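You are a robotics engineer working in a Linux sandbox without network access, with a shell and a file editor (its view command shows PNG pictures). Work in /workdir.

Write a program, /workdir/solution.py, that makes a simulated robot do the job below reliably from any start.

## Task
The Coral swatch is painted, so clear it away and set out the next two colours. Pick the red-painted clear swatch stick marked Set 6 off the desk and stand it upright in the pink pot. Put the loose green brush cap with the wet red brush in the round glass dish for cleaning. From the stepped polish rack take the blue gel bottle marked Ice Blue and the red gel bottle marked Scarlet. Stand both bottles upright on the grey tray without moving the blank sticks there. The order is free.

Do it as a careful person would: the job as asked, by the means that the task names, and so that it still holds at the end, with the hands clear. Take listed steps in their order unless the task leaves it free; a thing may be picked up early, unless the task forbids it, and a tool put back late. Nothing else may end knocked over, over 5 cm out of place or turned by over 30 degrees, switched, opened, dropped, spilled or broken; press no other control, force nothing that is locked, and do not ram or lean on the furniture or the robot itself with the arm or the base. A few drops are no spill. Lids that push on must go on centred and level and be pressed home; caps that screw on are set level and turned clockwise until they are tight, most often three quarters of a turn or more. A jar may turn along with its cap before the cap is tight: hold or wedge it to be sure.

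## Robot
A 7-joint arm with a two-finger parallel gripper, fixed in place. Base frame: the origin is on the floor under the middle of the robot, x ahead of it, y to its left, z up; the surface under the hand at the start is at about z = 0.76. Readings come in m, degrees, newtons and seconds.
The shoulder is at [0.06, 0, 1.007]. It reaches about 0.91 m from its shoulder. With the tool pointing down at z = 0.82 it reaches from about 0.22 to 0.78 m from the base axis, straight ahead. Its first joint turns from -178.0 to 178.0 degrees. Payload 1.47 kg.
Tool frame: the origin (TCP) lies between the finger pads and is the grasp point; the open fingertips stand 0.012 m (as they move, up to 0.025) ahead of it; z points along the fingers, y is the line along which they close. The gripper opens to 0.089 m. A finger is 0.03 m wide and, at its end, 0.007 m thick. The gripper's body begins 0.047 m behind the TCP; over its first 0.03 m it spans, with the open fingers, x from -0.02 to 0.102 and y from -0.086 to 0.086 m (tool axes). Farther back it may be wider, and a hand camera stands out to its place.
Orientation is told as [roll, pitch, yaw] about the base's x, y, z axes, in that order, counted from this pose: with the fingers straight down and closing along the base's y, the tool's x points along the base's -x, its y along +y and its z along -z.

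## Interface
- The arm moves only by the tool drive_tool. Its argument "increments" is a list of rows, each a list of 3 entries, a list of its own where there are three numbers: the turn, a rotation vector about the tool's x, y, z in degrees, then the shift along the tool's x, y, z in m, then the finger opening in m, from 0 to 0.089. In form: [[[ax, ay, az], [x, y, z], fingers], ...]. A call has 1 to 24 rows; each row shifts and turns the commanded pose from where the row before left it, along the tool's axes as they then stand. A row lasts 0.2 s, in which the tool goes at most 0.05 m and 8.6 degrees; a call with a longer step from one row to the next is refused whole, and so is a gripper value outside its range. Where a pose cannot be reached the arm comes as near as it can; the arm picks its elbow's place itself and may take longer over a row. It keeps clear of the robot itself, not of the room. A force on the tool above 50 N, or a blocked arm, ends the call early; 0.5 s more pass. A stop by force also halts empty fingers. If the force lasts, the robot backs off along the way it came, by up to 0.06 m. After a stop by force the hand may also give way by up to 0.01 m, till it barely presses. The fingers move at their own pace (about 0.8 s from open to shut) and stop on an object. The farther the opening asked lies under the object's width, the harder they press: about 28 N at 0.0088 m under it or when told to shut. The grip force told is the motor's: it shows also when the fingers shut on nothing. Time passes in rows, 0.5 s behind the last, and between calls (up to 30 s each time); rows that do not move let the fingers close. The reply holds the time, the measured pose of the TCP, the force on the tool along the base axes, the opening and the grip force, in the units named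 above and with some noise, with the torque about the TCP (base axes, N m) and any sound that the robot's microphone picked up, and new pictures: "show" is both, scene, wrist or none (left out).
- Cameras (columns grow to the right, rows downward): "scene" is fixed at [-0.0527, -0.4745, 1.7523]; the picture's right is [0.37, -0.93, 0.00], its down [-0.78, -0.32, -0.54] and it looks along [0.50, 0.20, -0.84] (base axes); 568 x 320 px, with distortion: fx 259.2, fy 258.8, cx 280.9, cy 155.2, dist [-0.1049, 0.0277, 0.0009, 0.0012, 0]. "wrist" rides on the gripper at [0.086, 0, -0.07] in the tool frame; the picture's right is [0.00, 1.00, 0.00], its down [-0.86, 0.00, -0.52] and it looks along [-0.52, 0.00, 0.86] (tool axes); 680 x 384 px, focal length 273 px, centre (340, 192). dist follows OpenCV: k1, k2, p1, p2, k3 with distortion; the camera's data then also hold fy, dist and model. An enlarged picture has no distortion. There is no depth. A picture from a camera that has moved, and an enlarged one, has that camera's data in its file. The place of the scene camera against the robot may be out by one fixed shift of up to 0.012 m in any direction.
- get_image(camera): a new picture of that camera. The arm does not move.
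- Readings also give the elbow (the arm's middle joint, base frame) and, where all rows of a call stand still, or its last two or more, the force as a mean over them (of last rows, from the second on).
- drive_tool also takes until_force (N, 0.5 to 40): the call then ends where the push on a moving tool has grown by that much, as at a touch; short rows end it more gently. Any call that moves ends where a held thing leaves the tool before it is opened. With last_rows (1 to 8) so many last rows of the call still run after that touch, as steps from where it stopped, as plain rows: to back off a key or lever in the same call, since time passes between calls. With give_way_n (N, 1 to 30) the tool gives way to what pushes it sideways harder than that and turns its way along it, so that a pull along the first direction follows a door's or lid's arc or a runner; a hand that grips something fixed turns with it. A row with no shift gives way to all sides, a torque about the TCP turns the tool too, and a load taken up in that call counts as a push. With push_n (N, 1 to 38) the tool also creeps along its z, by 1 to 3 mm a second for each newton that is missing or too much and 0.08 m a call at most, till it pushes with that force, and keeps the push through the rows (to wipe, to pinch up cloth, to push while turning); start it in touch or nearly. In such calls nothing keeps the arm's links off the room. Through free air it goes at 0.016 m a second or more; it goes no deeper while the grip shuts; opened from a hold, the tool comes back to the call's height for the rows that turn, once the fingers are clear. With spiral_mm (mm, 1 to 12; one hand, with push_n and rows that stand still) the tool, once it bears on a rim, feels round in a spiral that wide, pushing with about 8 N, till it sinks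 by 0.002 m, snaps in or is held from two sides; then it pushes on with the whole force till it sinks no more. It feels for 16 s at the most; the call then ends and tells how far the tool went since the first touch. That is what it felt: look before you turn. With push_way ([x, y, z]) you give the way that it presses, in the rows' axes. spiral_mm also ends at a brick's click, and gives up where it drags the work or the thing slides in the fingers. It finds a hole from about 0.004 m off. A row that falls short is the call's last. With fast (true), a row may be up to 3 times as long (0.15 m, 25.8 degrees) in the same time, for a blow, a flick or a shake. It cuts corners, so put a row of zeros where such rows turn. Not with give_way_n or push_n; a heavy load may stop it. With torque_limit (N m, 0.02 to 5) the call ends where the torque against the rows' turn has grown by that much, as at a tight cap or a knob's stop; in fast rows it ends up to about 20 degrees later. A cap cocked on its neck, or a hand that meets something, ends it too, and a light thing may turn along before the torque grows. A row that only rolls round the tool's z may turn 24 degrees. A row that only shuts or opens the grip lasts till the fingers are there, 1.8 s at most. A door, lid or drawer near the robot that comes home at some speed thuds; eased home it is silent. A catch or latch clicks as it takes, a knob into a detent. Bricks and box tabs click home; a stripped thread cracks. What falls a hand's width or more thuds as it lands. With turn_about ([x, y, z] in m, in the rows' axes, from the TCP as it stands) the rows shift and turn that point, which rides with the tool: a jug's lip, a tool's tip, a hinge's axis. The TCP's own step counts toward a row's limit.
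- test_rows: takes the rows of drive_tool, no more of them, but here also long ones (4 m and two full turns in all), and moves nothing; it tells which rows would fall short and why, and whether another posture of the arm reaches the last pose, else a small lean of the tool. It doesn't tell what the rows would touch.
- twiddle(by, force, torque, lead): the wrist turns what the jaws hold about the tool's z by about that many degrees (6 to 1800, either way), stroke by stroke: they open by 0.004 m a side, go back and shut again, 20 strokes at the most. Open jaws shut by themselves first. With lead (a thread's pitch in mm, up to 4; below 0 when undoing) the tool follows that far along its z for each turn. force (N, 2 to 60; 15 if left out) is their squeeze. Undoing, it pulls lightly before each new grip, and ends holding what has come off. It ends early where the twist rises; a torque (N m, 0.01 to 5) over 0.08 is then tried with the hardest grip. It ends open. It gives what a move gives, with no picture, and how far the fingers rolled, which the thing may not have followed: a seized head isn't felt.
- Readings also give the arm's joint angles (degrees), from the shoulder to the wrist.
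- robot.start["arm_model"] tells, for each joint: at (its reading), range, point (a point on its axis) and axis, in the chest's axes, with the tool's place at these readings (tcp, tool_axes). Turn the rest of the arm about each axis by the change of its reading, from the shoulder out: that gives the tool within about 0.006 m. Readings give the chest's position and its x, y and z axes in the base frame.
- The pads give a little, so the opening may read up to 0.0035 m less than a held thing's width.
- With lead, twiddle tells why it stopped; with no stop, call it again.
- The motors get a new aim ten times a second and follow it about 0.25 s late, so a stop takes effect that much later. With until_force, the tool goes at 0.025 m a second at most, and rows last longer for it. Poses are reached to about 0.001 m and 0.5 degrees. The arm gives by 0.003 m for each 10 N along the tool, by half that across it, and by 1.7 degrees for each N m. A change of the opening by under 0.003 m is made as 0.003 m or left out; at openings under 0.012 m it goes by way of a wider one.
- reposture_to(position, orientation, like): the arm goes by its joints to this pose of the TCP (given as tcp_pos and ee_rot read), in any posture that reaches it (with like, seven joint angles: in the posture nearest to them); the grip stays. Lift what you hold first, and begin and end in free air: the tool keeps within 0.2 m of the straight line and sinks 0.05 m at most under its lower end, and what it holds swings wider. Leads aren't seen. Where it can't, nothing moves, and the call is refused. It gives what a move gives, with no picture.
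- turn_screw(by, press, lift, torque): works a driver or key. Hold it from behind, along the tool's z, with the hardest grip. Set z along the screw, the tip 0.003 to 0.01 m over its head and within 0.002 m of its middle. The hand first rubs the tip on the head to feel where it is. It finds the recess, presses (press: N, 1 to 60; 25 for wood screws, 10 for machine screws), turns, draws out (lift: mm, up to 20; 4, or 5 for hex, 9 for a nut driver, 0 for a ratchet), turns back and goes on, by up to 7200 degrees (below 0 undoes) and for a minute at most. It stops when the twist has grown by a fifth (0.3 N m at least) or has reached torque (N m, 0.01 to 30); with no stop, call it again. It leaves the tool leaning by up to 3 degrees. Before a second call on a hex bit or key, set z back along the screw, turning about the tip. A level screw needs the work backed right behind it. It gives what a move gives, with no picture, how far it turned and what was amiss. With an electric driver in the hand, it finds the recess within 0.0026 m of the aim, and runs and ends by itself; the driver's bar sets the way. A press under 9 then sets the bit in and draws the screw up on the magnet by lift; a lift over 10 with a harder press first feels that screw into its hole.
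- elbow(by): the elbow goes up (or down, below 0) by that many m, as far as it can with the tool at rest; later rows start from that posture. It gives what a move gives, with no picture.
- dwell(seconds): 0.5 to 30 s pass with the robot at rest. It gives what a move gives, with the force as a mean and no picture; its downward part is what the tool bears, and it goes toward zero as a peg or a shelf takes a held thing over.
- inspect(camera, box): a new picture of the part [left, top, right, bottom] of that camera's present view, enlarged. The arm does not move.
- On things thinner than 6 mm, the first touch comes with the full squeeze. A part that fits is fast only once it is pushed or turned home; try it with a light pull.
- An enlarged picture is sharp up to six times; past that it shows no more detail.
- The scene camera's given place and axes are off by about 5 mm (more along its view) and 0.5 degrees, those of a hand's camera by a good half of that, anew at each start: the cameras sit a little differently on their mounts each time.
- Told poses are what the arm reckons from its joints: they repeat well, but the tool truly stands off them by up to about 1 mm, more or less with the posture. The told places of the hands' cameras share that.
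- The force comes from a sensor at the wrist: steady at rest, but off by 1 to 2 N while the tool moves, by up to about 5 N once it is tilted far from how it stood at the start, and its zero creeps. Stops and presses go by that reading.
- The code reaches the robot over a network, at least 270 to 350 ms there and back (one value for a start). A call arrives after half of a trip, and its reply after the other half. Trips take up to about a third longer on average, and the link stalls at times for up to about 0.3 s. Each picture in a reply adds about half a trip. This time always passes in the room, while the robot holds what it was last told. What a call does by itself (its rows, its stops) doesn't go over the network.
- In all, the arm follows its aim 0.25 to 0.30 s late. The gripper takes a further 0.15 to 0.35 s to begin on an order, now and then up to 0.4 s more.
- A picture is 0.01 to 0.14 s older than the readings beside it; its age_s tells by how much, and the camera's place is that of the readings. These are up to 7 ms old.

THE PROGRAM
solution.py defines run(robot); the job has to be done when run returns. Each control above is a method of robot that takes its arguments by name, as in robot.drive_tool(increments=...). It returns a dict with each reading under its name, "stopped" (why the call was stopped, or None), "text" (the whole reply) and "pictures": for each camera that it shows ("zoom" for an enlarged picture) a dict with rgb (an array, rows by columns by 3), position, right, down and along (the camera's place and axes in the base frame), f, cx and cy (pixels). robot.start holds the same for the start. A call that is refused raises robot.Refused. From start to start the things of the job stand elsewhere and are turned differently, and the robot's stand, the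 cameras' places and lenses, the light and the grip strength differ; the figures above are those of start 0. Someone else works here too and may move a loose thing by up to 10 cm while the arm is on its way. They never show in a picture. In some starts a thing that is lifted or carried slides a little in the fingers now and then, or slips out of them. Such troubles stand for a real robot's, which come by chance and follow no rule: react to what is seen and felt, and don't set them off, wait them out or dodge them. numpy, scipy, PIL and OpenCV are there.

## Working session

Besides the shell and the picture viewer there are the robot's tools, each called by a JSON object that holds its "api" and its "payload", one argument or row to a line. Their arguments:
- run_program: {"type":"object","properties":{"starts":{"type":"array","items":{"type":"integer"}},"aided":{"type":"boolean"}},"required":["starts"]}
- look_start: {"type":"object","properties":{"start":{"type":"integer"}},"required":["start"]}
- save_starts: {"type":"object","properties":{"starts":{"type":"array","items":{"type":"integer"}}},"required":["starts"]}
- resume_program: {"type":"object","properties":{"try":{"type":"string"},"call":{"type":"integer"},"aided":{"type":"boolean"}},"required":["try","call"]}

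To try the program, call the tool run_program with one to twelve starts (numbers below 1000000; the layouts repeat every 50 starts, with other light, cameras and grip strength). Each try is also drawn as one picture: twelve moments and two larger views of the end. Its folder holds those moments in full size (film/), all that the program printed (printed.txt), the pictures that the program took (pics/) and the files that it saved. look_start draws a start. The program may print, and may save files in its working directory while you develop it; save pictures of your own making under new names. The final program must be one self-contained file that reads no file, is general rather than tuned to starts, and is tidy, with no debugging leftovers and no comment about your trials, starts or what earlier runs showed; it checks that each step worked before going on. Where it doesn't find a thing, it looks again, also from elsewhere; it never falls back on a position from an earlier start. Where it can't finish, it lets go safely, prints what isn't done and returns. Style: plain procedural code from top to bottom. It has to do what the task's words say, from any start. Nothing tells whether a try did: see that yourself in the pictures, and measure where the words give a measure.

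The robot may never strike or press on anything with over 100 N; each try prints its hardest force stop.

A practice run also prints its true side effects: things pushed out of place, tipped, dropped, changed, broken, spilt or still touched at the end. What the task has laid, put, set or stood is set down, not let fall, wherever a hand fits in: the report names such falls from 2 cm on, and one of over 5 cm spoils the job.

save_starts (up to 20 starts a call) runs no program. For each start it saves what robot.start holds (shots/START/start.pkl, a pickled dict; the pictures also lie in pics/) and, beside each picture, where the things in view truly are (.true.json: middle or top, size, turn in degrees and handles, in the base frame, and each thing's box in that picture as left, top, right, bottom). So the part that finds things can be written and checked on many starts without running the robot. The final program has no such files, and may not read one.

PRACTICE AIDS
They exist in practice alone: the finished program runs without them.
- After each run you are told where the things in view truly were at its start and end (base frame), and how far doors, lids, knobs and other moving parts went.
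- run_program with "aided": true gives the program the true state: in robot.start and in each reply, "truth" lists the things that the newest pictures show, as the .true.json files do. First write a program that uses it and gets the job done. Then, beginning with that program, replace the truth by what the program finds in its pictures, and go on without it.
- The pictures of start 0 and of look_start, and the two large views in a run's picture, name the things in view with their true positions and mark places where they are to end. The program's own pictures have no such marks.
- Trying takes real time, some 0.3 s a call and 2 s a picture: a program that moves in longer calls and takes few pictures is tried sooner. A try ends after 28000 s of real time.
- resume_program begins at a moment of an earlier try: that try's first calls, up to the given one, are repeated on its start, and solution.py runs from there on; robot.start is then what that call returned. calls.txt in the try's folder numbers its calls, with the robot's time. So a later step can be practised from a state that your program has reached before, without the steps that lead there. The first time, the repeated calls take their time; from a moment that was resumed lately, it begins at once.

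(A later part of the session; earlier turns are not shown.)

```bash
cd /workdir; cat src/head.py src/arm.py
```

```text
"""Clear away the painted swatch and its brush cap, and set out two gel bottles on the tray."""
import contextlib
import itertools
from functools import partial

import cv2
import numpy as np
from scipy import ndimage
from scipy.spatial.transform import Rotation

# Lengths are in metres and angles in degrees; heights of things are counted from the desk.
UP = np.array([0.0, 0.0, 1.0])
DESK = 0.76

# The hand, in the tool frame.
DOWN = np.diag([-1.0, 1.0, -1.0])
OPEN = 0.089
TIP = 0.0255
CORNER = np.array([-0.0155, 0.0, TIP])
WIDE_CORNER = np.array([-0.0155, 0.0, 0.0165])
CAMERA = np.array([0.086, 0.0, -0.07])
SIGHT = np.array([-0.517, 0.0, 0.856])
TRAVEL = 0.22
GENTLY = dict(step=0.008, spin=2.0)

# The mast on the robot's stand, and how far the elbow may go toward it.
MAST = np.array([-0.11, 0.17, 0.0])
MAST_BEARING, ELBOW_ROOM = 118, 0.157

# The things of the job.
NAMES = dict(stick="swatch stick", pot="pink pot", cap="brush cap", dish="glass dish", tray="grey tray",
             blue="Ice Blue bottle", red="Scarlet bottle")
GOALS = dict(stick="upright in the pink pot", cap="in the glass dish", blue="on the tray", red="on the tray")
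POT_RADIUS, POT_HEIGHT = 0.033, 0.075
DISH_RADIUS, DISH_HEIGHT = 0.032, 0.031
FLOOR = 0.004
TRAY_SIZE = np.array([0.150, 0.125])
CAP_RADIUS = 0.008
BOTTLES = ("blue", "red")
BOTTLE_HEIGHT, DISC_RADIUS = 0.064, 0.0065
BODY_LENGTH, BODY_WIDTH, BODY_DEPTH = 0.031, 0.0225, 0.016
RIGHTING = (0.044, 0, -30)
STICK_WIDTH, MARK_TO_FOOT = 0.01, 0.0303
MARK = ("    .++                   .+  ",
        "   +##+.       +.        .#+  ",
        "  .#+.    ..   ++.      .##.  ",
        "  .#+    +##..+##+      +#+   ",
        "   .#+  .#+++.+#.      .###+. ",
        "    .#+ ##+++ ++       +#.+#+ ",
        " .. .#+.#+..  ++       #+ +#. ",
        " +++##. ++++..##+.     ####+  ",
        "  .++.  .++.  .+.      .++.   ",
        "                              ")

arm = {}
now = {}
lens = {"shift": np.zeros(3), "gain": np.ones(3, np.float32)}
seen = {}


class Setback(Exception):
    """A step did not work out and has to be begun again."""


class Missing(Setback):
    """A thing was not found although the whole desk was searched anew."""


# ---------------------------------------------------------------- geometry

def turn(vector):
    return cv2.Rodrigues(np.asarray(vector, float))[0]


def turn_vector(matrix):
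    return Rotation.from_matrix(matrix).as_rotvec()


def way(heading):
    angle = np.radians(heading)
    return np.stack([np.cos(angle), np.sin(angle), np.zeros_like(angle)], axis=-1)


def wrapped(angle):
    return (angle + 180) % 360 - 180


def at_height(point, height):
    return np.array([point[0], point[1], DESK + height])


def apart(a, b):
    return np.linalg.norm((a - b)[..., :2], axis=-1)


def attitude(heading, lean):
    """Tool axes with the camera on the heading's side and the fingers leaning toward it."""
    return turn(UP * np.radians(heading)) @ turn([0, -np.radians(lean), 0]) @ np.diag([1.0, -1.0, -1.0])


# ---------------------------------------------------------------- the arm's reach

def outward(point):
    x, y, _ = point - arm["points"][0]
    return float(np.degrees(np.arctan2(y, x)))


def distance_out(point):
    return float(apart(point, arm["points"][0]))


def around_base(bearing, distance, height):
    return at_height(arm["points"][0] + way(bearing) * distance, height)


def forward(joints):
    """The tool's pose, and a point and the axis of each joint."""
    rotation, shift, points, axes = np.eye(3), np.zeros(3), [], []
    for point, axis, angle in zip(arm["points"], arm["axes"], np.radians(joints - arm["at"])):
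        points.append(rotation @ point + shift)
        axes.append(rotation @ axis)
        rotation = rotation @ turn(axis * angle)
        shift = points[-1] - rotation @ point
    return rotation @ arm["tcp"] + shift, rotation @ arm["tool"], np.array(points), np.array(axes)


def jacobian(tcp, points, axes):
    return np.vstack([np.cross(axes, tcp - points).T, 0.3 * axes.T])


def inverse(position, rotation, joints):
    """The joints that reach a pose, searched from the given ones; None if there are none."""
    joints = np.array(joints, float)
    for _ in range(40):
        tcp, tool, points, axes = forward(joints)
        miss = np.r_[position - tcp, 0.3 * turn_vector(rotation @ tool.T)]
        if np.linalg.norm(miss) < 5e-4:
            return joints
        rates = jacobian(tcp, points, axes)
        step = rates.T @ np.linalg.solve(rates @ rates.T + 1e-4 * np.eye(6), miss)
        joints += np.degrees(step * min(1, 0.4 / np.abs(step).max()))
        joints = np.clip(joints, arm["limits"][:, 0] + 2, arm["limits"][:, 1] - 2)
    return None


def distance_to_link(points, start, end):
    share = np.clip((points - start) @ (end - start) / (np.sum((end - start) ** 2) + 1e-9), 0, 1)
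    return np.linalg.norm(points - start - share[:, None] * (end - start), axis=1).min()


def mast_gap(points):
    flat = points[[0, 2, 3, 4]] * [1, 1, 0]
    return min(distance_to_link(MAST[None], start, end) for start, end in zip(flat, flat[1:]))


def passes_mast(start, end):
    """Whether the arm keeps its distance from the mast on the way from one posture to another."""
    gaps = [mast_gap(forward(joints)[2]) for joints in np.linspace(start, end, 21)]
    return min(gaps) > min(0.095, gaps[0], gaps[-1]) - 0.003


def strain(joints):
    """How awkward a posture is; infinite near a joint's limit, the robot itself or the desk."""
    tcp, tool, points, axes = forward(joints)
    hand = np.array([[0, 0, -0.26], [0, 0, -0.18], [0, 0, -0.1], [0.06, 0, -0.07], [0, 0, 0]])
    hand = np.vstack([points[5], tcp + hand @ tool.T])
    gap = min(distance_to_link(hand, points[0] - UP * 0.27, points[0]), distance_to_link(hand, points[0], points[2]))
    margin = np.minimum(joints - arm["limits"][:, 0], arm["limits"][:, 1] - joints).min()
    toward_mast = (points[2] - points[0]) @ way(MAST_BEARING)
    if gap < 0.15 or margin < 6 or points[3][2] < DESK + 0.2 or toward_mast > ELBOW_ROOM:
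        return np.inf
    agility = np.linalg.svd(jacobian(tcp, points, axes), compute_uv=False)[-1]
    wants = ((3, 25, margin), (1000, 0.22, gap), (1500, 0.1, mast_gap(points)), (600, 0.2, points[5][2] - DESK),
             (2500, 0.025, agility), (abs(np.sin(np.radians(joints[4]))), 25, abs(joints[5])))
    return 0.3 * abs(joints[2]) + 0.1 * abs(joints[4]) + sum(cost * max(0, want - has) for cost, want, has in wants)


def easiest_posture(position, rotation):
    """The least strain with which a pose is reached from above, and the joints at the travel height over it."""
    best = (np.inf, None)
    for swivel, (fifth, last) in itertools.product((0, -20, 20, -45, 45, -70, 70),
                                                   ((0, 0), (0, 140), (0, -140), (60, -120), (-60, 120))):
        low = inverse(position, rotation, [outward(position) + swivel, 15, -swivel, 120, fifth, 50, last])
        high = None if low is None else inverse(lifted(position), rotation, low)
        if high is not None and abs(high[4]) < (110 if high[5] > 5 else 20):
            best = min(best, (max(strain(low), strain(high)), high), key=lambda option: option[0])
        if best[0] < 5:
            break
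    return best


def lifted(position):
    return at_height(position, max(position[2] - DESK, TRAVEL))


def hand_points(position, rotation, opening):
    """Points on the outside of the fingers, the gripper's body and the wrist."""
    points = []
    for z in np.linspace(TIP, -0.065, 8):
        half = opening / 2 + np.interp(z, (-0.06, -0.045, -0.022, -0.012), (0.05, 0.026, 0.014, 0.009))
        points += [(x, y, z) for x in (-0.016, 0, 0.016) for y in np.linspace(-half, half, 7)]
    points += itertools.product((0.04, 0.07, 0.102), np.linspace(-0.05, 0.05, 5), (-0.047, -0.077))
    points += [way(angle) * 0.047 + UP * z for angle in range(0, 360, 30) for z in np.arange(-0.27, -0.07, 0.02)]
    return position + np.array(points) @ rotation.T


def clearance(points, clutter):
    """How far some points stay from the things that stand and from the clutter, given as rows of x, y and top."""
    gaps = [0.05]
    standing = [("pot", POT_RADIUS, POT_HEIGHT + 0.03), ("dish", DISH_RADIUS, DISH_HEIGHT + 0.012)]
    for name, radius, height in standing + [(name, BODY_WIDTH / 2, BOTTLE_HEIGHT) for name in BOTTLES]:
        if name in seen and seen[name]["look"] == name:
            gaps.append(np.maximum(apart(points, seen[name]["place"]) - radius, points[:, 2] - DESK - height).min())
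    close = clutter[apart(clutter, points.mean(axis=0)) < 0.25]
    if len(close):
        gaps.append(np.maximum(apart(points[:, None], close), points[:, None, 2] - close[:, 2]).min())
    return min(gaps)


# ---------------------------------------------------------------- moving

def note(reply):
    """Keep a reply's readings."""
    now.update(tcp=np.array(reply["tcp_pos"]), joints=np.array(reply["joint angles"]), width=reply["width"],
               tool=Rotation.from_euler("xyz", reply["ee_rot"], degrees=True).as_matrix() @ DOWN,
               squeeze=reply["finger_force"], stopped=reply["stopped"])


def stay_here():
    """Count further moves from where the tool really is."""
    now.update(position=now["tcp"], rotation=now["tool"])


def begin(robot):
    model, chest = robot.start["arm_model"], np.array(robot.start["chest position"])
    arm.update(at=np.array(model["at"]), limits=np.array(model["range"]), points=model["point"] + chest,
               axes=model["axis"] / np.linalg.norm(model["axis"], axis=1)[:, None],
               tcp=model["tcp"] + chest, tool=np.array(model["tool_axes"]).T)
    now.update(robot=robot, opening=OPEN, origin=None, lost=False, surveys=0, handled=set(), homes={}, blocked=[])
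    note(robot.start)
    stay_here()


def follow(poses, step=0.04, spin=7.0, touch=None):
    """Move through poses in rows of at most step and spin. With touch, a force, tell whether something was met."""
    rows, ends = [], []
    position, rotation = now["position"], now["rotation"]
    for goal, goal_rotation in poses:
        vector = turn_vector(rotation.T @ goal_rotation)
        count = int(np.ceil(max(0.5, np.linalg.norm(goal - position) / step, np.degrees(np.linalg.norm(vector)) / spin)))
        shift = (goal - position) / count
        for _ in range(count):
            rows.append([np.degrees(vector / count).tolist(), (rotation.T @ shift).tolist(), now["opening"]])
            position, rotation = position + shift, rotation @ turn(vector / count)
            ends.append((position, rotation))
    options = {"until_force": touch} if touch else {}
    for first in range(0, len(rows), 24):
        note(now["robot"].drive_tool(increments=rows[first:first + 24], **options))
        now["position"], now["rotation"] = ends[min(first + 24, len(rows)) - 1]
        short = (np.linalg.norm(now["tcp"] - now["position"]) > 0.006
                 or np.linalg.norm(turn_vector(now["tool"].T @ now["rotation"])) > 0.05)
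        if now["stopped"] or short:
            stay_here()
            now["lost"] = "left the tool" in (now["stopped"] or "")
            if touch and now["stopped"] and not now["lost"]:
                return True
            raise Setback(now["stopped"] or "the arm fell short")
    return False


def glide(position, rotation=None, **options):
    return follow([(position, now["rotation"] if rotation is None else rotation)], **options)


def grip(opening):
    now["opening"] = opening
    for rows in (1, 2):
        note(now["robot"].drive_tool(increments=[[[0, 0, 0], [0, 0, 0], opening]] * rows))
        if now["stopped"]:
            stay_here()


def rise():
    if now["position"][2] < DESK + TRAVEL - 0.005:
        glide(lifted(now["position"]))


def reposture(joints):
    """Swing the arm into a posture; False if the robot refuses."""
    position, rotation, _, _ = forward(joints)
    angles = Rotation.from_matrix(rotation @ DOWN).as_euler("xyz", degrees=True)
    try:
        note(now["robot"].reposture_to(position=position.tolist(), orientation=angles.tolist(), like=joints.tolist()))
    except now["robot"].Refused:
        return False
    if now["stopped"]:
        stay_here()
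        raise Setback(now["stopped"])
    note(now["robot"].drive_tool(increments=[[[0, 0, 0], [0, 0, 0], now["opening"]]]))
    stay_here()
    return True


def swing_over(position, rotation, opening):
    """Take the empty hand to the travel height over a pose, if need be by way of a plain posture."""
    joints = easiest_posture(position, rotation)[1]
    if joints is None:
        raise Setback("a place is out of reach")
    rise()
    if not (passes_mast(now["joints"], joints) and reposture(joints)):
        bearings = (outward(position) + outward(now["position"])) / 2, outward(now["position"]), outward(position), 0
        for distance, bearing in itertools.product((0.48, 0.6), bearings):
            plain = easiest_posture(around_base(bearing, distance, 0.28), attitude(bearing, 0))[1]
            if (passes_mast(now["joints"], plain) and passes_mast(plain, joints)
                    and reposture(plain) and reposture(joints)):
                break
        else:
            raise Setback("the arm found no way")
    if opening != now["opening"]:
        grip(opening)


def raise_elbow():
    note(now["robot"].elbow(by=0.3))


def heading_and_lean(rotation):
    heading = np.degrees(np.arctan2(rotation[0, 1], -rotation[1, 1]))
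    return heading, np.degrees(np.arctan2(rotation[:, 2] @ way(heading), -rotation[2, 2]))


def carry(position, rotation, height, span, upright, **pace):
    """Take what is held round the base to a point above a pose, at a height and within a span of distances.

    With upright, the fingers point down while the hand turns, which keeps the elbow in place."""
    (heading, lean), (last_heading, last_lean) = heading_and_lean(now["rotation"]), heading_and_lean(rotation)
    start = now["position"]
    first = np.array([outward(start), np.clip(distance_out(start), *span), heading - outward(start), lean])
    last = np.array([outward(position), np.clip(distance_out(position), *span), last_heading - outward(position), last_lean])
    if upright:
        first[3] = last[3] = 0
    follow([(at_height(start, max(height, start[2] - DESK)), now["rotation"]),
            (around_base(*first[:2], height), attitude(heading, first[3]))], **pace)
    first[2] = wrapped(first[2] + now["joints"][6]) - now["joints"][6]
    last[2] = wrapped(last[2])
    stops = [(around_base(bearing, distance, height), attitude(bearing + twist, lean))
             for bearing, distance, twist, lean in np.linspace(first, last, 5)[1:]]
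    for stage in (stops[:2], stops[2:], [(at_height(position, height), rotation)]):
        if abs(now["joints"][1] * np.sin(np.radians(now["joints"][2]))) > 10:
            raise_elbow()
        follow(stage, **pace)
```

```bash
cd /workdir; cat src/vision.py
```

```text
# ---------------------------------------------------------------- pictures

def prepare(raw):
    """A picture with its corrected camera place and the colour channels that the things show in."""
    picture = {key: np.array(raw[key], float) for key in ("right", "down", "along", "f", "cx", "cy")}
    picture["position"] = raw["position"] + lens["shift"] @ [picture[key] for key in ("right", "down", "along")]
    picture["colours"] = raw["rgb"].astype(np.float32) * lens["gain"]
    red, green, blue = cv2.split(picture["colours"])
    level = (red + green + blue) / 3 + 20
    tint = cv2.GaussianBlur(np.minimum(red + blue - 2 * green, 2 * (blue - green)) / level, (0, 0), 1.5)
    picture["light"] = np.log(level)
    picture["ink"] = np.clip(np.minimum(red - green, 4 * (blue - green)) / level, 0, 0.6)
    picture["pink"] = np.clip(np.minimum(red + blue - 2 * green, 2 * (red - blue)) / level, 0, 0.15)
    picture["violet"] = np.clip(np.minimum(tint, 0.22 - tint), 0.01, 0.05)
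    picture["green"] = np.clip((green - np.maximum(red, blue)) / level, 0, 0.1)
    picture["red"] = np.clip((red - np.maximum(green, blue) - 2 * np.abs(green - blue)) / level - 0.3, 0, 1)
    picture["blue"] = np.clip(np.minimum(green - red, 2 * (blue - green)) / level - 0.08, 0, 0.3) * 4
    picture["warmth"] = red - blue
    return picture


def project(picture, points):
    offset = points - picture["position"]
    scale = picture["f"] / np.maximum(offset @ picture["along"], 1e-3)
    return np.stack([picture["cx"] + scale * (offset @ picture["right"]),
                     picture["cy"] + scale * (offset @ picture["down"])], axis=-1)


def sight_line(picture, column, row, heights):
    """The points at the given heights that a pixel may show."""
    ray = (picture["along"] * picture["f"] + picture["right"] * (column - picture["cx"])
           + picture["down"] * (row - picture["cy"]))
    return picture["position"] + np.multiply.outer((DESK + heights - picture["position"][2]) / ray[2], ray)


def sample(picture, channel, points):
    """A channel's values at an array of points; NaN outside the picture."""
    pixels = (project(picture, points) - 0.5).astype(np.float32)
    return cv2.remap(picture[channel], pixels, None, cv2.INTER_LINEAR, borderValue=np.nan)


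def plane(centre, reach, step, height):
    ticks = np.arange(-round(reach / step), round(reach / step) + 1) * step
    x, y = np.meshgrid(centre[0] + ticks, centre[1] + ticks)
    return np.stack([x, y, np.full_like(x, DESK + height)], axis=-1)


def top_view(picture, channel, grid):
    """A channel as seen from straight above; "ridge" is what is lighter than its close surroundings."""
    step = grid[0, 1, 0] - grid[0, 0, 0]
    corners = itertools.product((-step / 4, step / 4), (-step / 4, step / 4), (0,))
    view = np.mean([sample(picture, "light" if channel == "ridge" else channel, grid + c) for c in corners], axis=0)
    if channel == "ridge":
        view = np.clip(view - cv2.GaussianBlur(view, (0, 0), 0.002 / step), -0.15, 0.15)
    return np.nan_to_num(view)


def climb(score, guess, steps, rounds=4):
    """The best parameters near a guess, searched on ever finer grids."""
    moves = np.array(list(itertools.product((0, -1, 1, -2, 2), repeat=len(steps)))) * steps
    for _ in range(rounds):
        scores = score(guess + moves)
        guess, moves = guess + moves[np.argmax(scores)], moves * 0.4
    return float(scores.max()), guess


def likeness(values, shape, faint):
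    """Correlation of rows of values with a shape; contrast under `faint` counts less."""
    shape = (shape - shape.mean()) / shape.std()
    return values @ shape / len(shape) / np.sqrt(values.var(axis=-1) + faint ** 2)


def calibrate(raws):
    """Take the colour cast from the grey desk, and the camera's place on its mount from the open fingers."""
    colours = np.concatenate([raw["rgb"].reshape(-1, 3) for raw in raws]).astype(np.float32)
    greys = colours[(np.ptp(colours, axis=1) < 0.25 * colours.max(axis=1)) & (colours.max(axis=1) < 230)]
    lens["gain"] = greys.mean() / greys.mean(axis=0)

    picture = prepare(raws[0])
    picture["light"] = np.max([prepare(raw)["light"] for raw in raws], axis=0)
    right = np.array([0.0, 1.0, 0.0])
    axes = np.array([right, np.cross(SIGHT, right), SIGHT])
    picture.update(position=CAMERA, right=axes[0], down=axes[1], along=axes[2])
    edges = (((15.5, 7.4, 9), (15.5, 7.4, -5), (0, 1, 0)), ((15.5, 3, 10.2), (15.5, 6.5, 10.2), (0, 0, 1)),
             ((12, 0, 10.4), (-12, 0, 10.4), (0, -0.7, 0.7)), ((-14, 0, 6), (-14, 0, -12), (0, -1, 0)))
    outline = np.concatenate([np.linspace(a, b, 10) for a, b, _ in edges]) / 1000 + right * now["width"] / 2
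    normals = np.repeat([normal for _, _, normal in edges], 10, axis=0) / 1000
    outline, normals = np.r_[outline, outline * [1, -1, 1]], np.r_[normals, normals * [1, -1, 1]]

    def score(shifts):
        points = outline - shifts[:, None]
        steps = [sample(picture, "light", points + normals * d) - sample(picture, "light", points - normals * d)
                 for d in (0.4, 1.2)]
        return np.nan_to_num(np.clip(steps, -1, 1)).mean(axis=(0, 2))

    shifts = np.array(list(itertools.product(np.linspace(-0.012, 0.012, 25), repeat=3)))
    fit, shift = climb(score, shifts[np.argmax(score(shifts))], [0.0005] * 3)
    if fit > 0.4:
        lens["shift"] = axes @ shift


# ---------------------------------------------------------------- finding the things

def mark_shape(x, y):
    cells = np.array([[" .+#".index(cell) for cell in line] for line in MARK], float)
    return ndimage.map_coordinates(cells, [4.5 - y * 1000, 14.5 + x * 1000], order=1, mode="grid-constant")


def soft(distance):
    """1 inside an outline and 0 outside it, from the distance to it."""
    return np.clip(0.5 - distance / 0.001, 0, 1)


def box(x, y, length, width):
    return soft(np.maximum(np.abs(x) - length / 2, np.abs(y) - width / 2))


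def rim_look(radius, height, proof, *more):
    shapes = [("ridge", 0.02, lambda x, y: soft(np.abs(np.hypot(x, y) - radius + 0.0016) - 0.0016)), *more]
    return dict(height=height, size=radius + 0.005, turns=0, proof=proof, shapes=shapes,
                window=lambda x, y: np.abs(np.hypot(x, y) - radius + 0.0016) < 0.005)


def disc_look(colour):
    return dict(height=0.085, size=0.01, turns=0, proof=0.5, window=lambda x, y: np.abs(np.hypot(x, y) - 0.0065) < 0.003,
                shapes=[(colour, 0.15, lambda x, y: soft(np.hypot(x, y) - DISC_RADIUS))])


def body_look(colour):
    return dict(height=0.015, size=0.025, turns=180, proof=0.55, window=lambda x, y: box(x, y, 0.044, 0.036),
                shapes=[(colour, 0.15, lambda x, y: box(x, y, BODY_LENGTH, BODY_WIDTH))])


# How each thing looks from above, with x along its heading: the height, size and window of that view, the headings
# that differ, the score that is proof, and its shape in each channel with the contrast that counts as faint.
LOOKS = {
    "stick": dict(height=0.001, size=0.025, turns=360, proof=0.8, window=lambda x, y: box(x, y, 0.044, 0.022),
                  shapes=[("ink", 0.03, mark_shape)]),
    "pot": rim_look(POT_RADIUS, POT_HEIGHT, 0.33, ("pink", 0.02, lambda x, y: soft(np.hypot(x, y) - POT_RADIUS))),
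    "dish": rim_look(DISH_RADIUS, DISH_HEIGHT, 0.52),
    "cap": dict(height=CAP_RADIUS, size=0.05, turns=360, proof=0.6, window=lambda x, y: box(x - 0.012, y, 0.074, 0.03),
                shapes=[("green", 0.01, lambda x, y: box(x, y, 0.035, 0.016)),
                        ("red", 0.03, lambda x, y: box(x - 0.0305, y, 0.026, 0.005))]),
    "tray": dict(height=FLOOR, size=0.11, turns=180, proof=0.62, window=lambda x, y: box(x, y, *(TRAY_SIZE + 0.03)),
                 shapes=[("violet", 0.005, lambda x, y: box(x, y, *TRAY_SIZE))]),
    "blue": disc_look("blue"),
    "red": disc_look("red"),
    "fallen blue": body_look("blue"),
    "fallen red": body_look("red"),
}


def peaks(response, count):
    """The indices of a map's highest local maxima."""
    rows, columns = np.nonzero(response == cv2.dilate(response, np.ones((9, 9))))
    best = np.argsort(-response[rows, columns])[:count]
    return list(zip(rows[best], columns[best]))


def find_flat(picture, name, near, reach):
    """The best match for a thing's look within reach of a point: its score, place and heading."""
    look = LOOKS[name]
    step = max(look["size"] / 60, 0.0008, 1.1 * (picture["position"][2] - DESK) / picture["f"])
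    grid = plane(near, reach + look["size"] + 0.01, step, near[2] - DESK)
    views = [top_view(picture, channel, grid) for channel, _, _ in look["shapes"]]
    allowed = apart(grid, near) <= reach
    local = plane((0, 0), look["size"], step, 0)
    around = (len(local),) * 2
    spreads = [np.sqrt(cv2.blur(view ** 2, around) - cv2.blur(view, around) ** 2 + faint ** 2)
               for view, (_, faint, _) in zip(views, look["shapes"])]

    guesses = []
    for side, heading in itertools.product((1, -1) if name == "stick" else (1,), range(0, look["turns"] or 1, 10)):
        x, y = local @ way(heading), side * local @ way(heading + 90)
        window = look["window"](x, y) > 0.5
        kernels = [(shape(x, y) - shape(x, y)[window].mean()) * window for _, _, shape in look["shapes"]]
        response = np.min([cv2.filter2D(view, -1, kernel / np.linalg.norm(kernel)) / spread
                           for view, kernel, spread in zip(views, kernels, spreads)], axis=0)
        response = np.where(allowed, response, np.float32(-np.inf))
        best = [np.unravel_index(response.argmax(), response.shape)] if look["turns"] else peaks(response, 5)
        guesses += [(response[index], side, [*grid[index][:2], heading]) for index in best]

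    x, y = local[look["window"](local[..., 0], local[..., 1]) > 0.5][:, :2].T

    def score(poses, side):
        cos, sin, _ = way(poses[:, 2:]).transpose(2, 0, 1)
        columns = ((poses[:, :1] + cos * x - sin * y * side - grid[0, 0, 0]) / step).astype(np.float32)
        rows = ((poses[:, 1:2] + sin * x + cos * y * side - grid[0, 0, 1]) / step).astype(np.float32)
        return np.min([likeness(cv2.remap(view, columns, rows, cv2.INTER_LINEAR), shape(x, y), faint)
                       for view, (_, faint, shape) in zip(views, look["shapes"])], axis=0)

    steps = [step / 2, step / 2, 2.5 if look["turns"] else 0]
    fits = [climb(lambda poses: score(poses, side), np.array(pose), steps, 3)
            for _, side, pose in sorted(guesses, reverse=True)[:5]]
    fit, pose = max(fits, key=lambda found: found[0])
    return dict(look=name, score=fit, place=np.array([*pose[:2], near[2]]), heading=pose[2])


def fit_disc(picture, colour, guess):
    """The middle of the colour disc on a bottle's cap in space; its size in the picture gives its distance."""
    radii = np.repeat(np.linspace(-0.0009, 0.0009, 7), 48) + DISC_RADIUS
    circles = way(np.tile(np.arange(0, 360, 7.5), 7)) * radii[:, None]
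    edge = np.tanh((radii - DISC_RADIUS) / 0.0003) * (1 if colour == "blue" else -1)
    axes = np.array([picture["right"], picture["down"], guess - picture["position"]])

    def score(moves):
        values = np.nan_to_num(sample(picture, "warmth", (guess + moves @ axes)[:, None] + circles))
        return likeness(values, edge, 5)

    fit, move = climb(score, np.zeros(3), [0.0003, 0.0003, 0.06], 6)
    return fit, guess + move @ axes


def toward_cap(pictures, place, axis):
    """The heading from a lying bottle's body to its cap, whose two straight sides show at one end only."""
    x, y = np.meshgrid(np.linspace(0.019, 0.045, 27), np.linspace(-0.011, 0.011, 45))

    def sides(picture, heading):
        points = place + x[..., None] * way(heading) + y[..., None] * way(heading + 90)
        light = np.nan_to_num(sample(picture, "light", points))
        steps = np.abs(np.median(light[2:] - light[:-2], axis=1))
        return min(steps[3:11].max(), steps[-11:-3].max())

    headings = [axis + end + off for end in (0, 180) for off in range(-9, 10, 3)]
    return max(headings, key=lambda heading: sum(sides(picture, heading) for picture in pictures))


def free_spots(picture, tray):
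    """Points on the tray's floor, each with its distance from the rim and from all that lies there."""
    step = 0.0005
    grid = plane(tray["place"], LOOKS["tray"]["size"], step, FLOOR)
    light = np.clip(top_view(picture, "light", grid) * 45, 0, 255).astype(np.uint8)
    detail = cv2.GaussianBlur(light.astype(np.float32), (0, 0), 1) - cv2.medianBlur(light, 13)
    _, labels, stats, _ = cv2.connectedComponentsWithStats((np.abs(detail) > 3).astype(np.uint8))
    lines = (labels > 0) & (stats[:, 2:4].max(axis=1) * step > 0.005)[labels]
    offset = grid - tray["place"]
    floor = box(offset @ way(tray["heading"]), offset @ way(tray["heading"] + 90), *(TRAY_SIZE - 0.006)) > 0.5
    return grid[floor], ndimage.distance_transform_edt(floor & ~lines)[floor] * step


def find_stick_in_pot(picture, pot):
    """The best match for the marking of a stick that stands on the pot's floor and leans on its rim."""
    x, y = (axis.ravel() for axis in np.meshgrid(np.arange(-0.017, 0.0171, 0.0008), np.arange(-0.0044, 0.0045, 0.0008)))

    def frames(poses):
        heading, lean, aside = poses[:, :1], np.radians(poses[:, 1:2]), poses[:, 2:]
        ahead, across = way(heading[:, 0]), way(heading[:, 0] + 90)
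        up = ahead * np.sin(lean) + UP * np.cos(lean)
        on_rim = pot + across * aside + ahead * np.sqrt(0.0285 ** 2 - (np.minimum(np.abs(aside), 0.02) + 0.005) ** 2)
        return on_rim - up * (POT_HEIGHT - FLOOR) / np.cos(lean), up, across

    def score(poses, side):
        foot, up, across = (vector[:, None] for vector in frames(poses))
        points = foot + up * (MARK_TO_FOOT - x[:, None]) + across * side * y[:, None]
        return likeness(np.nan_to_num(sample(picture, "ink", points)), mark_shape(x, y), 0.03)

    poses = np.array(list(itertools.product(range(0, 360, 4), range(2, 40, 2), np.linspace(-0.016, 0.016, 9))), float)
    fit, pose = max((climb(lambda moved: score(moved, side), guess, [1.5, 0.7, 0.001])
                     for side in (1, -1) for guess in poses[np.argsort(-score(poses, side))[:4]]), key=lambda f: f[0])
    foot, up, _ = frames(pose[None])
    return dict(score=fit, heading=pose[0], lean=pose[1], foot=foot[0], up=up[0])


def silhouettes(picture):
    """1 where a picture shows something coloured or light on the dark desk, 0 on the desk and NaN near the fingers."""
    colours = cv2.GaussianBlur(picture["colours"], (0, 0), 0.8)
    peak = colours.max(axis=2)
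    desk = cv2.medianBlur(np.clip(peak, 0, 255).astype(np.uint8), 51).astype(np.float32)
    broad = cv2.morphologyEx(peak, cv2.MORPH_OPEN, np.ones((4, 4)))
    mask = ((np.ptp(colours, axis=2) > 0.14 * (peak + 25)) | (broad > 1.35 * desk + 12)).astype(np.float32)
    for operation, size in ((cv2.MORPH_OPEN, 2), (cv2.MORPH_CLOSE, 7), (cv2.MORPH_DILATE, 3)):
        mask = cv2.morphologyEx(mask, operation, np.ones((size, size)))
    rows, columns = np.indices(mask.shape)
    mask[(rows > 235) & (np.abs(columns - picture["cx"]) > 80)] = np.nan
    return mask


def find_clutter(pictures):
    """Rows of x, y and top for what stands or lies on the desk: the space that every picture shows as filled."""
    masks = [dict(picture, solid=silhouettes(picture)) for picture in pictures]
    grid = plane(around_base(0, 0.45, 0), 0.75, 0.004, 0)
    tops = np.zeros(grid.shape[:2])
    for height, top in ((0.004, 0.015), (0.02, 0.03), (0.033, 0.045), (0.06, 0.075)):
        views = np.array([sample(mask, "solid", grid + UP * height) for mask in masks])
        tops[((views > 0.5).sum(axis=0) >= 3) & ~(views <= 0.5).any(axis=0)] = top
    tops = ndimage.maximum_filter(tops, 3)
    labels, _ = ndimage.label(tops > 0)
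    beyond_desk = np.isin(labels, labels[grid[..., 0] < 0.15])
    return (grid + UP * tops[..., None])[(tops > 0) & ~beyond_desk]
```

```bash
cd /workdir; sed -n 1,330p src/job.py
```

```text
# ---------------------------------------------------------------- looking

def snapshot():
    """A raw picture from the hand's camera, taken once the arm is at rest."""
    for _ in range(4):
        raw = now["robot"].get_image(camera="wrist")["pictures"]["wrist"]
        if np.linalg.norm(raw["position"] - now["tcp"] - now["tool"] @ CAMERA) < 0.0025:
            break
        note(now["robot"].dwell(seconds=0.5))
    return raw


def take_picture():
    now["picture"] = prepare(snapshot())
    return now["picture"]


def enlarge(point, radius):
    """An enlarged picture of what lies within a radius of a point in the newest picture."""
    picture = now["picture"]
    size = np.array(picture["light"].shape[::-1])
    part = size * np.clip(2 * radius * picture["f"] / np.linalg.norm(point - picture["position"]) / size[1], 1 / 6, 0.9)
    corner = np.clip(project(picture, point) - part / 2, 0, size - part)
    reply = now["robot"].inspect(camera="wrist", box=np.r_[corner, corner + part].astype(int).tolist())
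    now["close-up"] = prepare(reply["pictures"]["zoom"])
    return now["close-up"]


def survey():
    """Picture the whole desk from above, each time from somewhat different places."""
    offset = (0, -8, 8)[now["surveys"] % 3]
    now["surveys"] += 1
    stands = [(-50, 0.4, 10), (-20, 0.38, 15), (10, 0.38, 15), (40, 0.38, 15), (20, 0.6, 45), (-10, 0.6, 45)]
    stands += [(bearing, 0.52, 31) for bearing in (15, -15, -40, -62)]
    raws = []
    for bearing, distance, lean in stands:
        with contextlib.suppress(Setback):
            swing_over(around_base(bearing + offset, distance, 0.3), attitude(bearing + offset, lean), OPEN)
        raws.append(snapshot())
    calibrate(raws)
    now["overview"] = [prepare(raw) for raw in raws]
    now["clutter"] = find_clutter(now["overview"])


def look_at(point, lean, twist=0, distance=0.27):
    """Aim the hand's camera at a point, as near to the given lean of the fingers as the arm allows."""
    for extra in (0, 12, -12, 24, -24):
        rotation = attitude(outward(point) + twist, lean + extra)
        position = point - rotation @ (CAMERA + SIGHT * distance)
        if easiest_posture(position, rotation)[0] < 90:
            break
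    swing_over(position, rotation, OPEN)
    glide(position, rotation)


def recognise(name, near, reach, strictness=1.0):
    """Find a look near a point from where the hand is, and keep its place if an enlarged picture bears it out."""
    look = LOOKS[name]
    found = find_flat(take_picture(), name, near, reach)
    if found["score"] < 0.5 * look["proof"]:
        return None
    picture = enlarge(found["place"], 0.055 if "fallen" in name else look["size"] + 0.012)
    found = find_flat(picture, name, found["place"], 0.008)
    if found["score"] < strictness * look["proof"]:
        return None
    if name in BOTTLES:
        fit, found["place"] = fit_disc(picture, name, found["place"])
        if fit < 0.8 or not -0.015 < found["place"][2] - DESK - BOTTLE_HEIGHT < 0.08:
            return None
    seen[name.split()[-1]] = found
    return found


def look_for(looks, near):
    """Look down at a point for any of some looks; a second view from aside moves the glare."""
    lean = np.interp(distance_out(near), (0.18, 0.44, 0.6, 0.7), (-5, 31, 31, 55 if looks[0] in BOTTLES else 31))
    for twist, less in ((0, 0), (25, 15)):
        look_at(at_height(near, LOOKS[looks[0]]["height"]), lean - less, twist)
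        if any(recognise(look, at_height(near, LOOKS[look]["height"]), 0.15) for look in looks):
            return True
    return False


def likely_places(looks):
    """The two places, well apart, where the survey shows the best matches."""
    guesses = [find_flat(picture, look, sight_line(picture, picture["cx"], 150, LOOKS[look]["height"]), 0.34)
               for look in looks for picture in now["overview"]]
    places = []
    for guess in sorted(guesses, key=lambda found: -found["score"] / LOOKS[found["look"]]["proof"]):
        place = guess["place"]
        if place[0] > 0.15 and distance_out(place) < 0.95 and all(apart(place, other) > 0.1 for other in places):
            places.append(place)
    return places[:2]


def locate(name):
    """Find a thing where it was last seen, else at its likeliest places in the survey, else in a new survey."""
    looks = [name] + (["fallen " + name] if name in BOTTLES and name in now["handled"] else [])
    if name in seen and look_for(looks, seen.pop(name)["place"]):
        return seen[name]
    for fresh in (False, True):
        if fresh or not now["surveys"]:
            survey()
        if any(look_for(looks, place) for place in likely_places(looks)):
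            return seen[name]
    raise Missing(f"the {NAMES[name]} is nowhere to be seen")


def confirm(name, play):
    """Look at a thing once more just before the hand gets there; a second view from higher up moves the glare."""
    before, position = seen[name], now["position"]
    found = recognise(name, before["place"], 0.12, 0.85)
    if not found:
        glide(position + UP * 0.04, **GENTLY)
        found = recognise(name, before["place"], 0.12, 0.85)
        if not found:
            raise Setback(f"the {NAMES[name]} is no longer in sight")
    if apart(found["place"], before["place"]) > play or abs(wrapped(found["heading"] - before["heading"])) > 12:
        raise Setback(f"the {NAMES[name]} has been moved")
    if now["position"] is not position:
        glide(position, **GENTLY)
    return found


def triangulate(name):
    """Find how high a fallen bottle lies and where its cap points, from two views side by side."""
    start, look, pictures, lines = now["position"], "fallen " + name, [], []
    for aside in (-0.05, 0.05):
        glide(start + now["rotation"][:, 1] * aside)
        found = recognise(look, seen[name]["place"], 0.03, 0.85)
        if not found:
            raise Setback(f"the {NAMES[name]} is no longer in sight")
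        pictures.append(now["close-up"])
        lines.append(sight_line(pictures[-1], *project(pictures[-1], found["place"]), np.arange(0.008, 0.1, 0.001)))
    # The sight lines meet on the body's upper side, some 4 mm over its axis.
    place = np.mean(lines, axis=0)[max(0, np.argmin(apart(*lines)) - 4)]
    axis = max((find_flat(picture, look, place, 0.006) for picture in pictures), key=lambda fit: fit["score"])["heading"]
    seen[name].update(place=place, heading=toward_cap(pictures, place, axis))
    return seen[name]


def clutter_but(places, radius):
    """The clutter without the thing that is to be picked, and without the pot and the dish, which are known better."""
    keep = apart(now["clutter"][:, None], np.atleast_2d(places)).min(axis=1) > radius
    for name in ("pot", "dish"):
        if name in seen:
            keep &= apart(now["clutter"], seen[name]["place"]) > 0.05
    return now["clutter"][keep]


# ---------------------------------------------------------------- holding

def holding():
    return now["width"] > now["opening"] + 0.004


def check_hold():
    if not holding():
        raise Setback("it is not in the fingers")


def take_hold(name, opening):
    grip(opening)
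    now.update(origin=(now["position"], now["rotation"]), lost=False)
    now["handled"].add(name)
    check_hold()


def as_when_taken(picture):
    """A picture as if the hand still stood where it took what it holds."""
    position, rotation = now["origin"]
    back = rotation @ now["tool"].T
    axes = {key: back @ picture[key] for key in ("right", "down", "along")}
    return dict(picture, position=position + back @ (picture["position"] - now["tcp"]), **axes)


def set_down(depth, force):
    """Lower the hand until it is stopped twice at the same height."""
    bottom = now["position"] - UP * depth
    while glide(bottom, step=0.002, touch=force):
        height = now["position"][2]
        if glide(now["position"] - UP * 0.004, step=0.001, touch=force) and now["position"][2] > height - 0.002:
            return True
        if now["position"][2] <= bottom[2]:
            break
    return False


def release(opening, back):
    grip(opening)
    now.update(origin=None, lost=False)
    glide(now["position"] + back, step=0.01)
    rise()


def recover(name):
    """After a setback, put back what may still be held and get the hand clear."""
    if now["origin"] is not None and (now["lost"] or not (name == "stick" or holding())):
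        now["origin"], seen[name]["place"][:2] = None, now["position"][:2]
    if now["origin"] is not None:
        position, rotation = now["origin"]
        with contextlib.suppress(Setback):
            if apart(position, now["position"]) > 0.02:
                carry(position, rotation, max(0.17, now["position"][2] - DESK), (0.46, 0.56), name == "stick", **GENTLY)
            glide(position + UP * 0.03, rotation, **GENTLY)
        with contextlib.suppress(Setback):
            set_down(now["position"][2] - DESK, 1.5)
    with contextlib.suppress(Setback):
        release(min(now["width"] + 0.012, OPEN), UP * 0.03)


# ---------------------------------------------------------------- the swatch stick

def pinch_pose(stick, reach, lean, twist=0):
    """The pose that sets the fingertips' lower corners on the desk, a reach from the stick's foot."""
    rotation = attitude(stick["heading"] + twist, lean)
    corner = at_height(stick["place"] + way(stick["heading"]) * (MARK_TO_FOOT - reach), 0)
    return corner - rotation @ CORNER, rotation


def is_free(position, rotation, opening, clutter, gap=0.008):
    return (clearance(hand_points(position, rotation, opening), clutter) > gap
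            and easiest_posture(position, rotation)[0] < 110)


def pinch_lean(stick, gap=0.008):
    """A lean of the fingers that holds the stick well enough to carry it; None if there is no room for one."""
    clutter = clutter_but(stick["place"], 0.03)
    return next((lean for lean in (52, 45) if is_free(*pinch_pose(stick, 0.066, lean), 0.024, clutter, gap)), None)


def pinch(reach, lean, twist=0):
    """Take the thin stick by its edges with the fingertips on the desk; a hard squeeze would press it out of them."""
    position, rotation = pinch_pose(seen["stick"], reach, lean, twist)
    swing_over(position, rotation, 0.024)
    glide(position + UP * 0.03, rotation)
    position, rotation = pinch_pose(confirm("stick", 0.008), reach, lean, twist)
    if glide(position + UP * 0.006, rotation, step=0.004, touch=4) or not glide(position - UP * 0.008, step=0.002, touch=2):
        raise Setback("the fingers did not meet the desk where it should be")
    touched = now["position"]
    now.update(origin=(touched, rotation), lost=False)
    opening = STICK_WIDTH - 0.0002
    for _ in range(8):
        glide(touched - UP * 0.0015)
        grip(opening)
        glide(touched + UP * 0.001)
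        if 0.5 < now["squeeze"] < 4.5:
            break
        if now["squeeze"] < 0.5 and now["width"] < STICK_WIDTH - 0.001:
            raise Setback("the fingers shut on nothing")
        opening += 0.0002 if now["squeeze"] > 0.5 else -0.0003
    return touched


def foot_in_hand(picture):
    """The held stick's foot in the tool frame."""
    found, left_behind = (find_flat(view, "stick", seen["stick"]["place"], 0.012) for view in (as_when_taken(picture), picture))
    if found["score"] < max(0.55, left_behind["score"]):
        raise Setback("the stick is not in the fingers as it was taken")
    position, rotation = now["origin"]
    return (found["place"] + way(found["heading"]) * MARK_TO_FOOT - position) @ rotation


def slide_stick(stick):
    """Draw the stick just over the desk to where it can be pinched, by the shortest way that is free."""
    middle = stick["place"] - way(stick["heading"]) * (0.05 - MARK_TO_FOOT)
    clutter = clutter_but(stick["place"], 0.03)
    moves = itertools.product((0, 0.04, 0.08, 0.12), (0, 0.05, -0.05, 0.1, -0.1), range(-180, 181, 20), (0.045, 0.03, 0.065))
    for x, y, angle, reach in sorted(moves, key=lambda m: np.hypot(m[0], m[1]) + abs(m[2]) / 900 + 3 * abs(m[3] - 0.045)):
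        path = [dict(place=middle + np.array([x, y, 0]) * share + way(stick["heading"] + angle * share) * (0.05 - MARK_TO_FOOT),
                     heading=stick["heading"] + angle * share) for share in np.linspace(0, 1, 7)]
        swept = np.concatenate([s["place"] + np.outer(np.linspace(-0.07, 0.03, 11), way(s["heading"])) for s in path])
        if clearance(swept[11:], clutter) < min(0.012, clearance(swept[:11], clutter)) or not pinch_lean(path[-1], 0.02):
            continue
        for lean, twist in ((25, 0), (25, 180), (15, 0), (15, 180)):
            poses = [pinch_pose(s, reach, lean, twist) for s in path]
            if all(clearance(hand_points(*pose, 0.024), clutter) > 0.004 for pose in poses) and can_follow(poses):
                offset = pinch(reach, lean, twist) - poses[0][0]
                follow([(position + offset + UP * 0.004, rotation) for position, rotation in poses], step=0.006, spin=3)
                glide(now["position"] - UP * 0.003)
                seen["stick"] = path[-1]
                release(0.024, UP * 0.02)
                return
    raise Setback("there is no room to take it")


def can_follow(poses):
    joints = easiest_posture(*poses[0])[1]
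    for pose in poses:
        joints = None if joints is None else inverse(*pose, joints)
        if joints is None or strain(joints) > 110:
            return False
    return True


def stand_in_pot(foot, slant):
    """Stand the held stick on the pot's floor close to the wall, so that it comes to rest nearly upright.

    foot is its foot in the tool frame, slant its angle to the fingers."""
    for again in range(4):
        pot = seen["pot"]["place"]
        away = way(outward(pot))
        rotation = attitude(outward(pot), 5 - slant)
        position = at_height(pot, FLOOR) - away * 0.0165 - rotation @ foot
        above = position + away * 0.005 + UP * (POT_HEIGHT + 0.025)
        if again:
            glide(above, rotation, **GENTLY)
        else:
            carry(above, rotation, above[2] - DESK, (0.46, 0.6), True, **GENTLY)
        moved = apart(confirm("pot", 0.13)["place"], pot)
        if moved < 0.008 and np.linalg.norm(foot_in_hand(now["picture"]) - foot) < 0.004:
            break
        foot = foot_in_hand(now["picture"])
    else:
        raise Setback("the pot does not stay in place")
    follow([(position + away * 0.005 + UP * 0.004, rotation), (position + UP * 0.004, rotation)], step=0.006)
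    glide(position - UP * 0.005, step=0.001, touch=0.8)
    release(0.015, -rotation[:, 2] * 0.06)


def stick_in_pot():
    """How the stick stands in the pot; None if it is not seen there."""
    pot = seen["pot"]["place"]
    for twist, lean in ((0, 0), (90, 5), (-90, 5)):
        look_at(pot, lean, twist, 0.22)
        pot = (recognise("pot", pot, 0.12) or locate("pot"))["place"]
        found = find_stick_in_pot(enlarge(pot, 0.045), pot)
        if found["score"] > 0.55:
            return found
    return None
```

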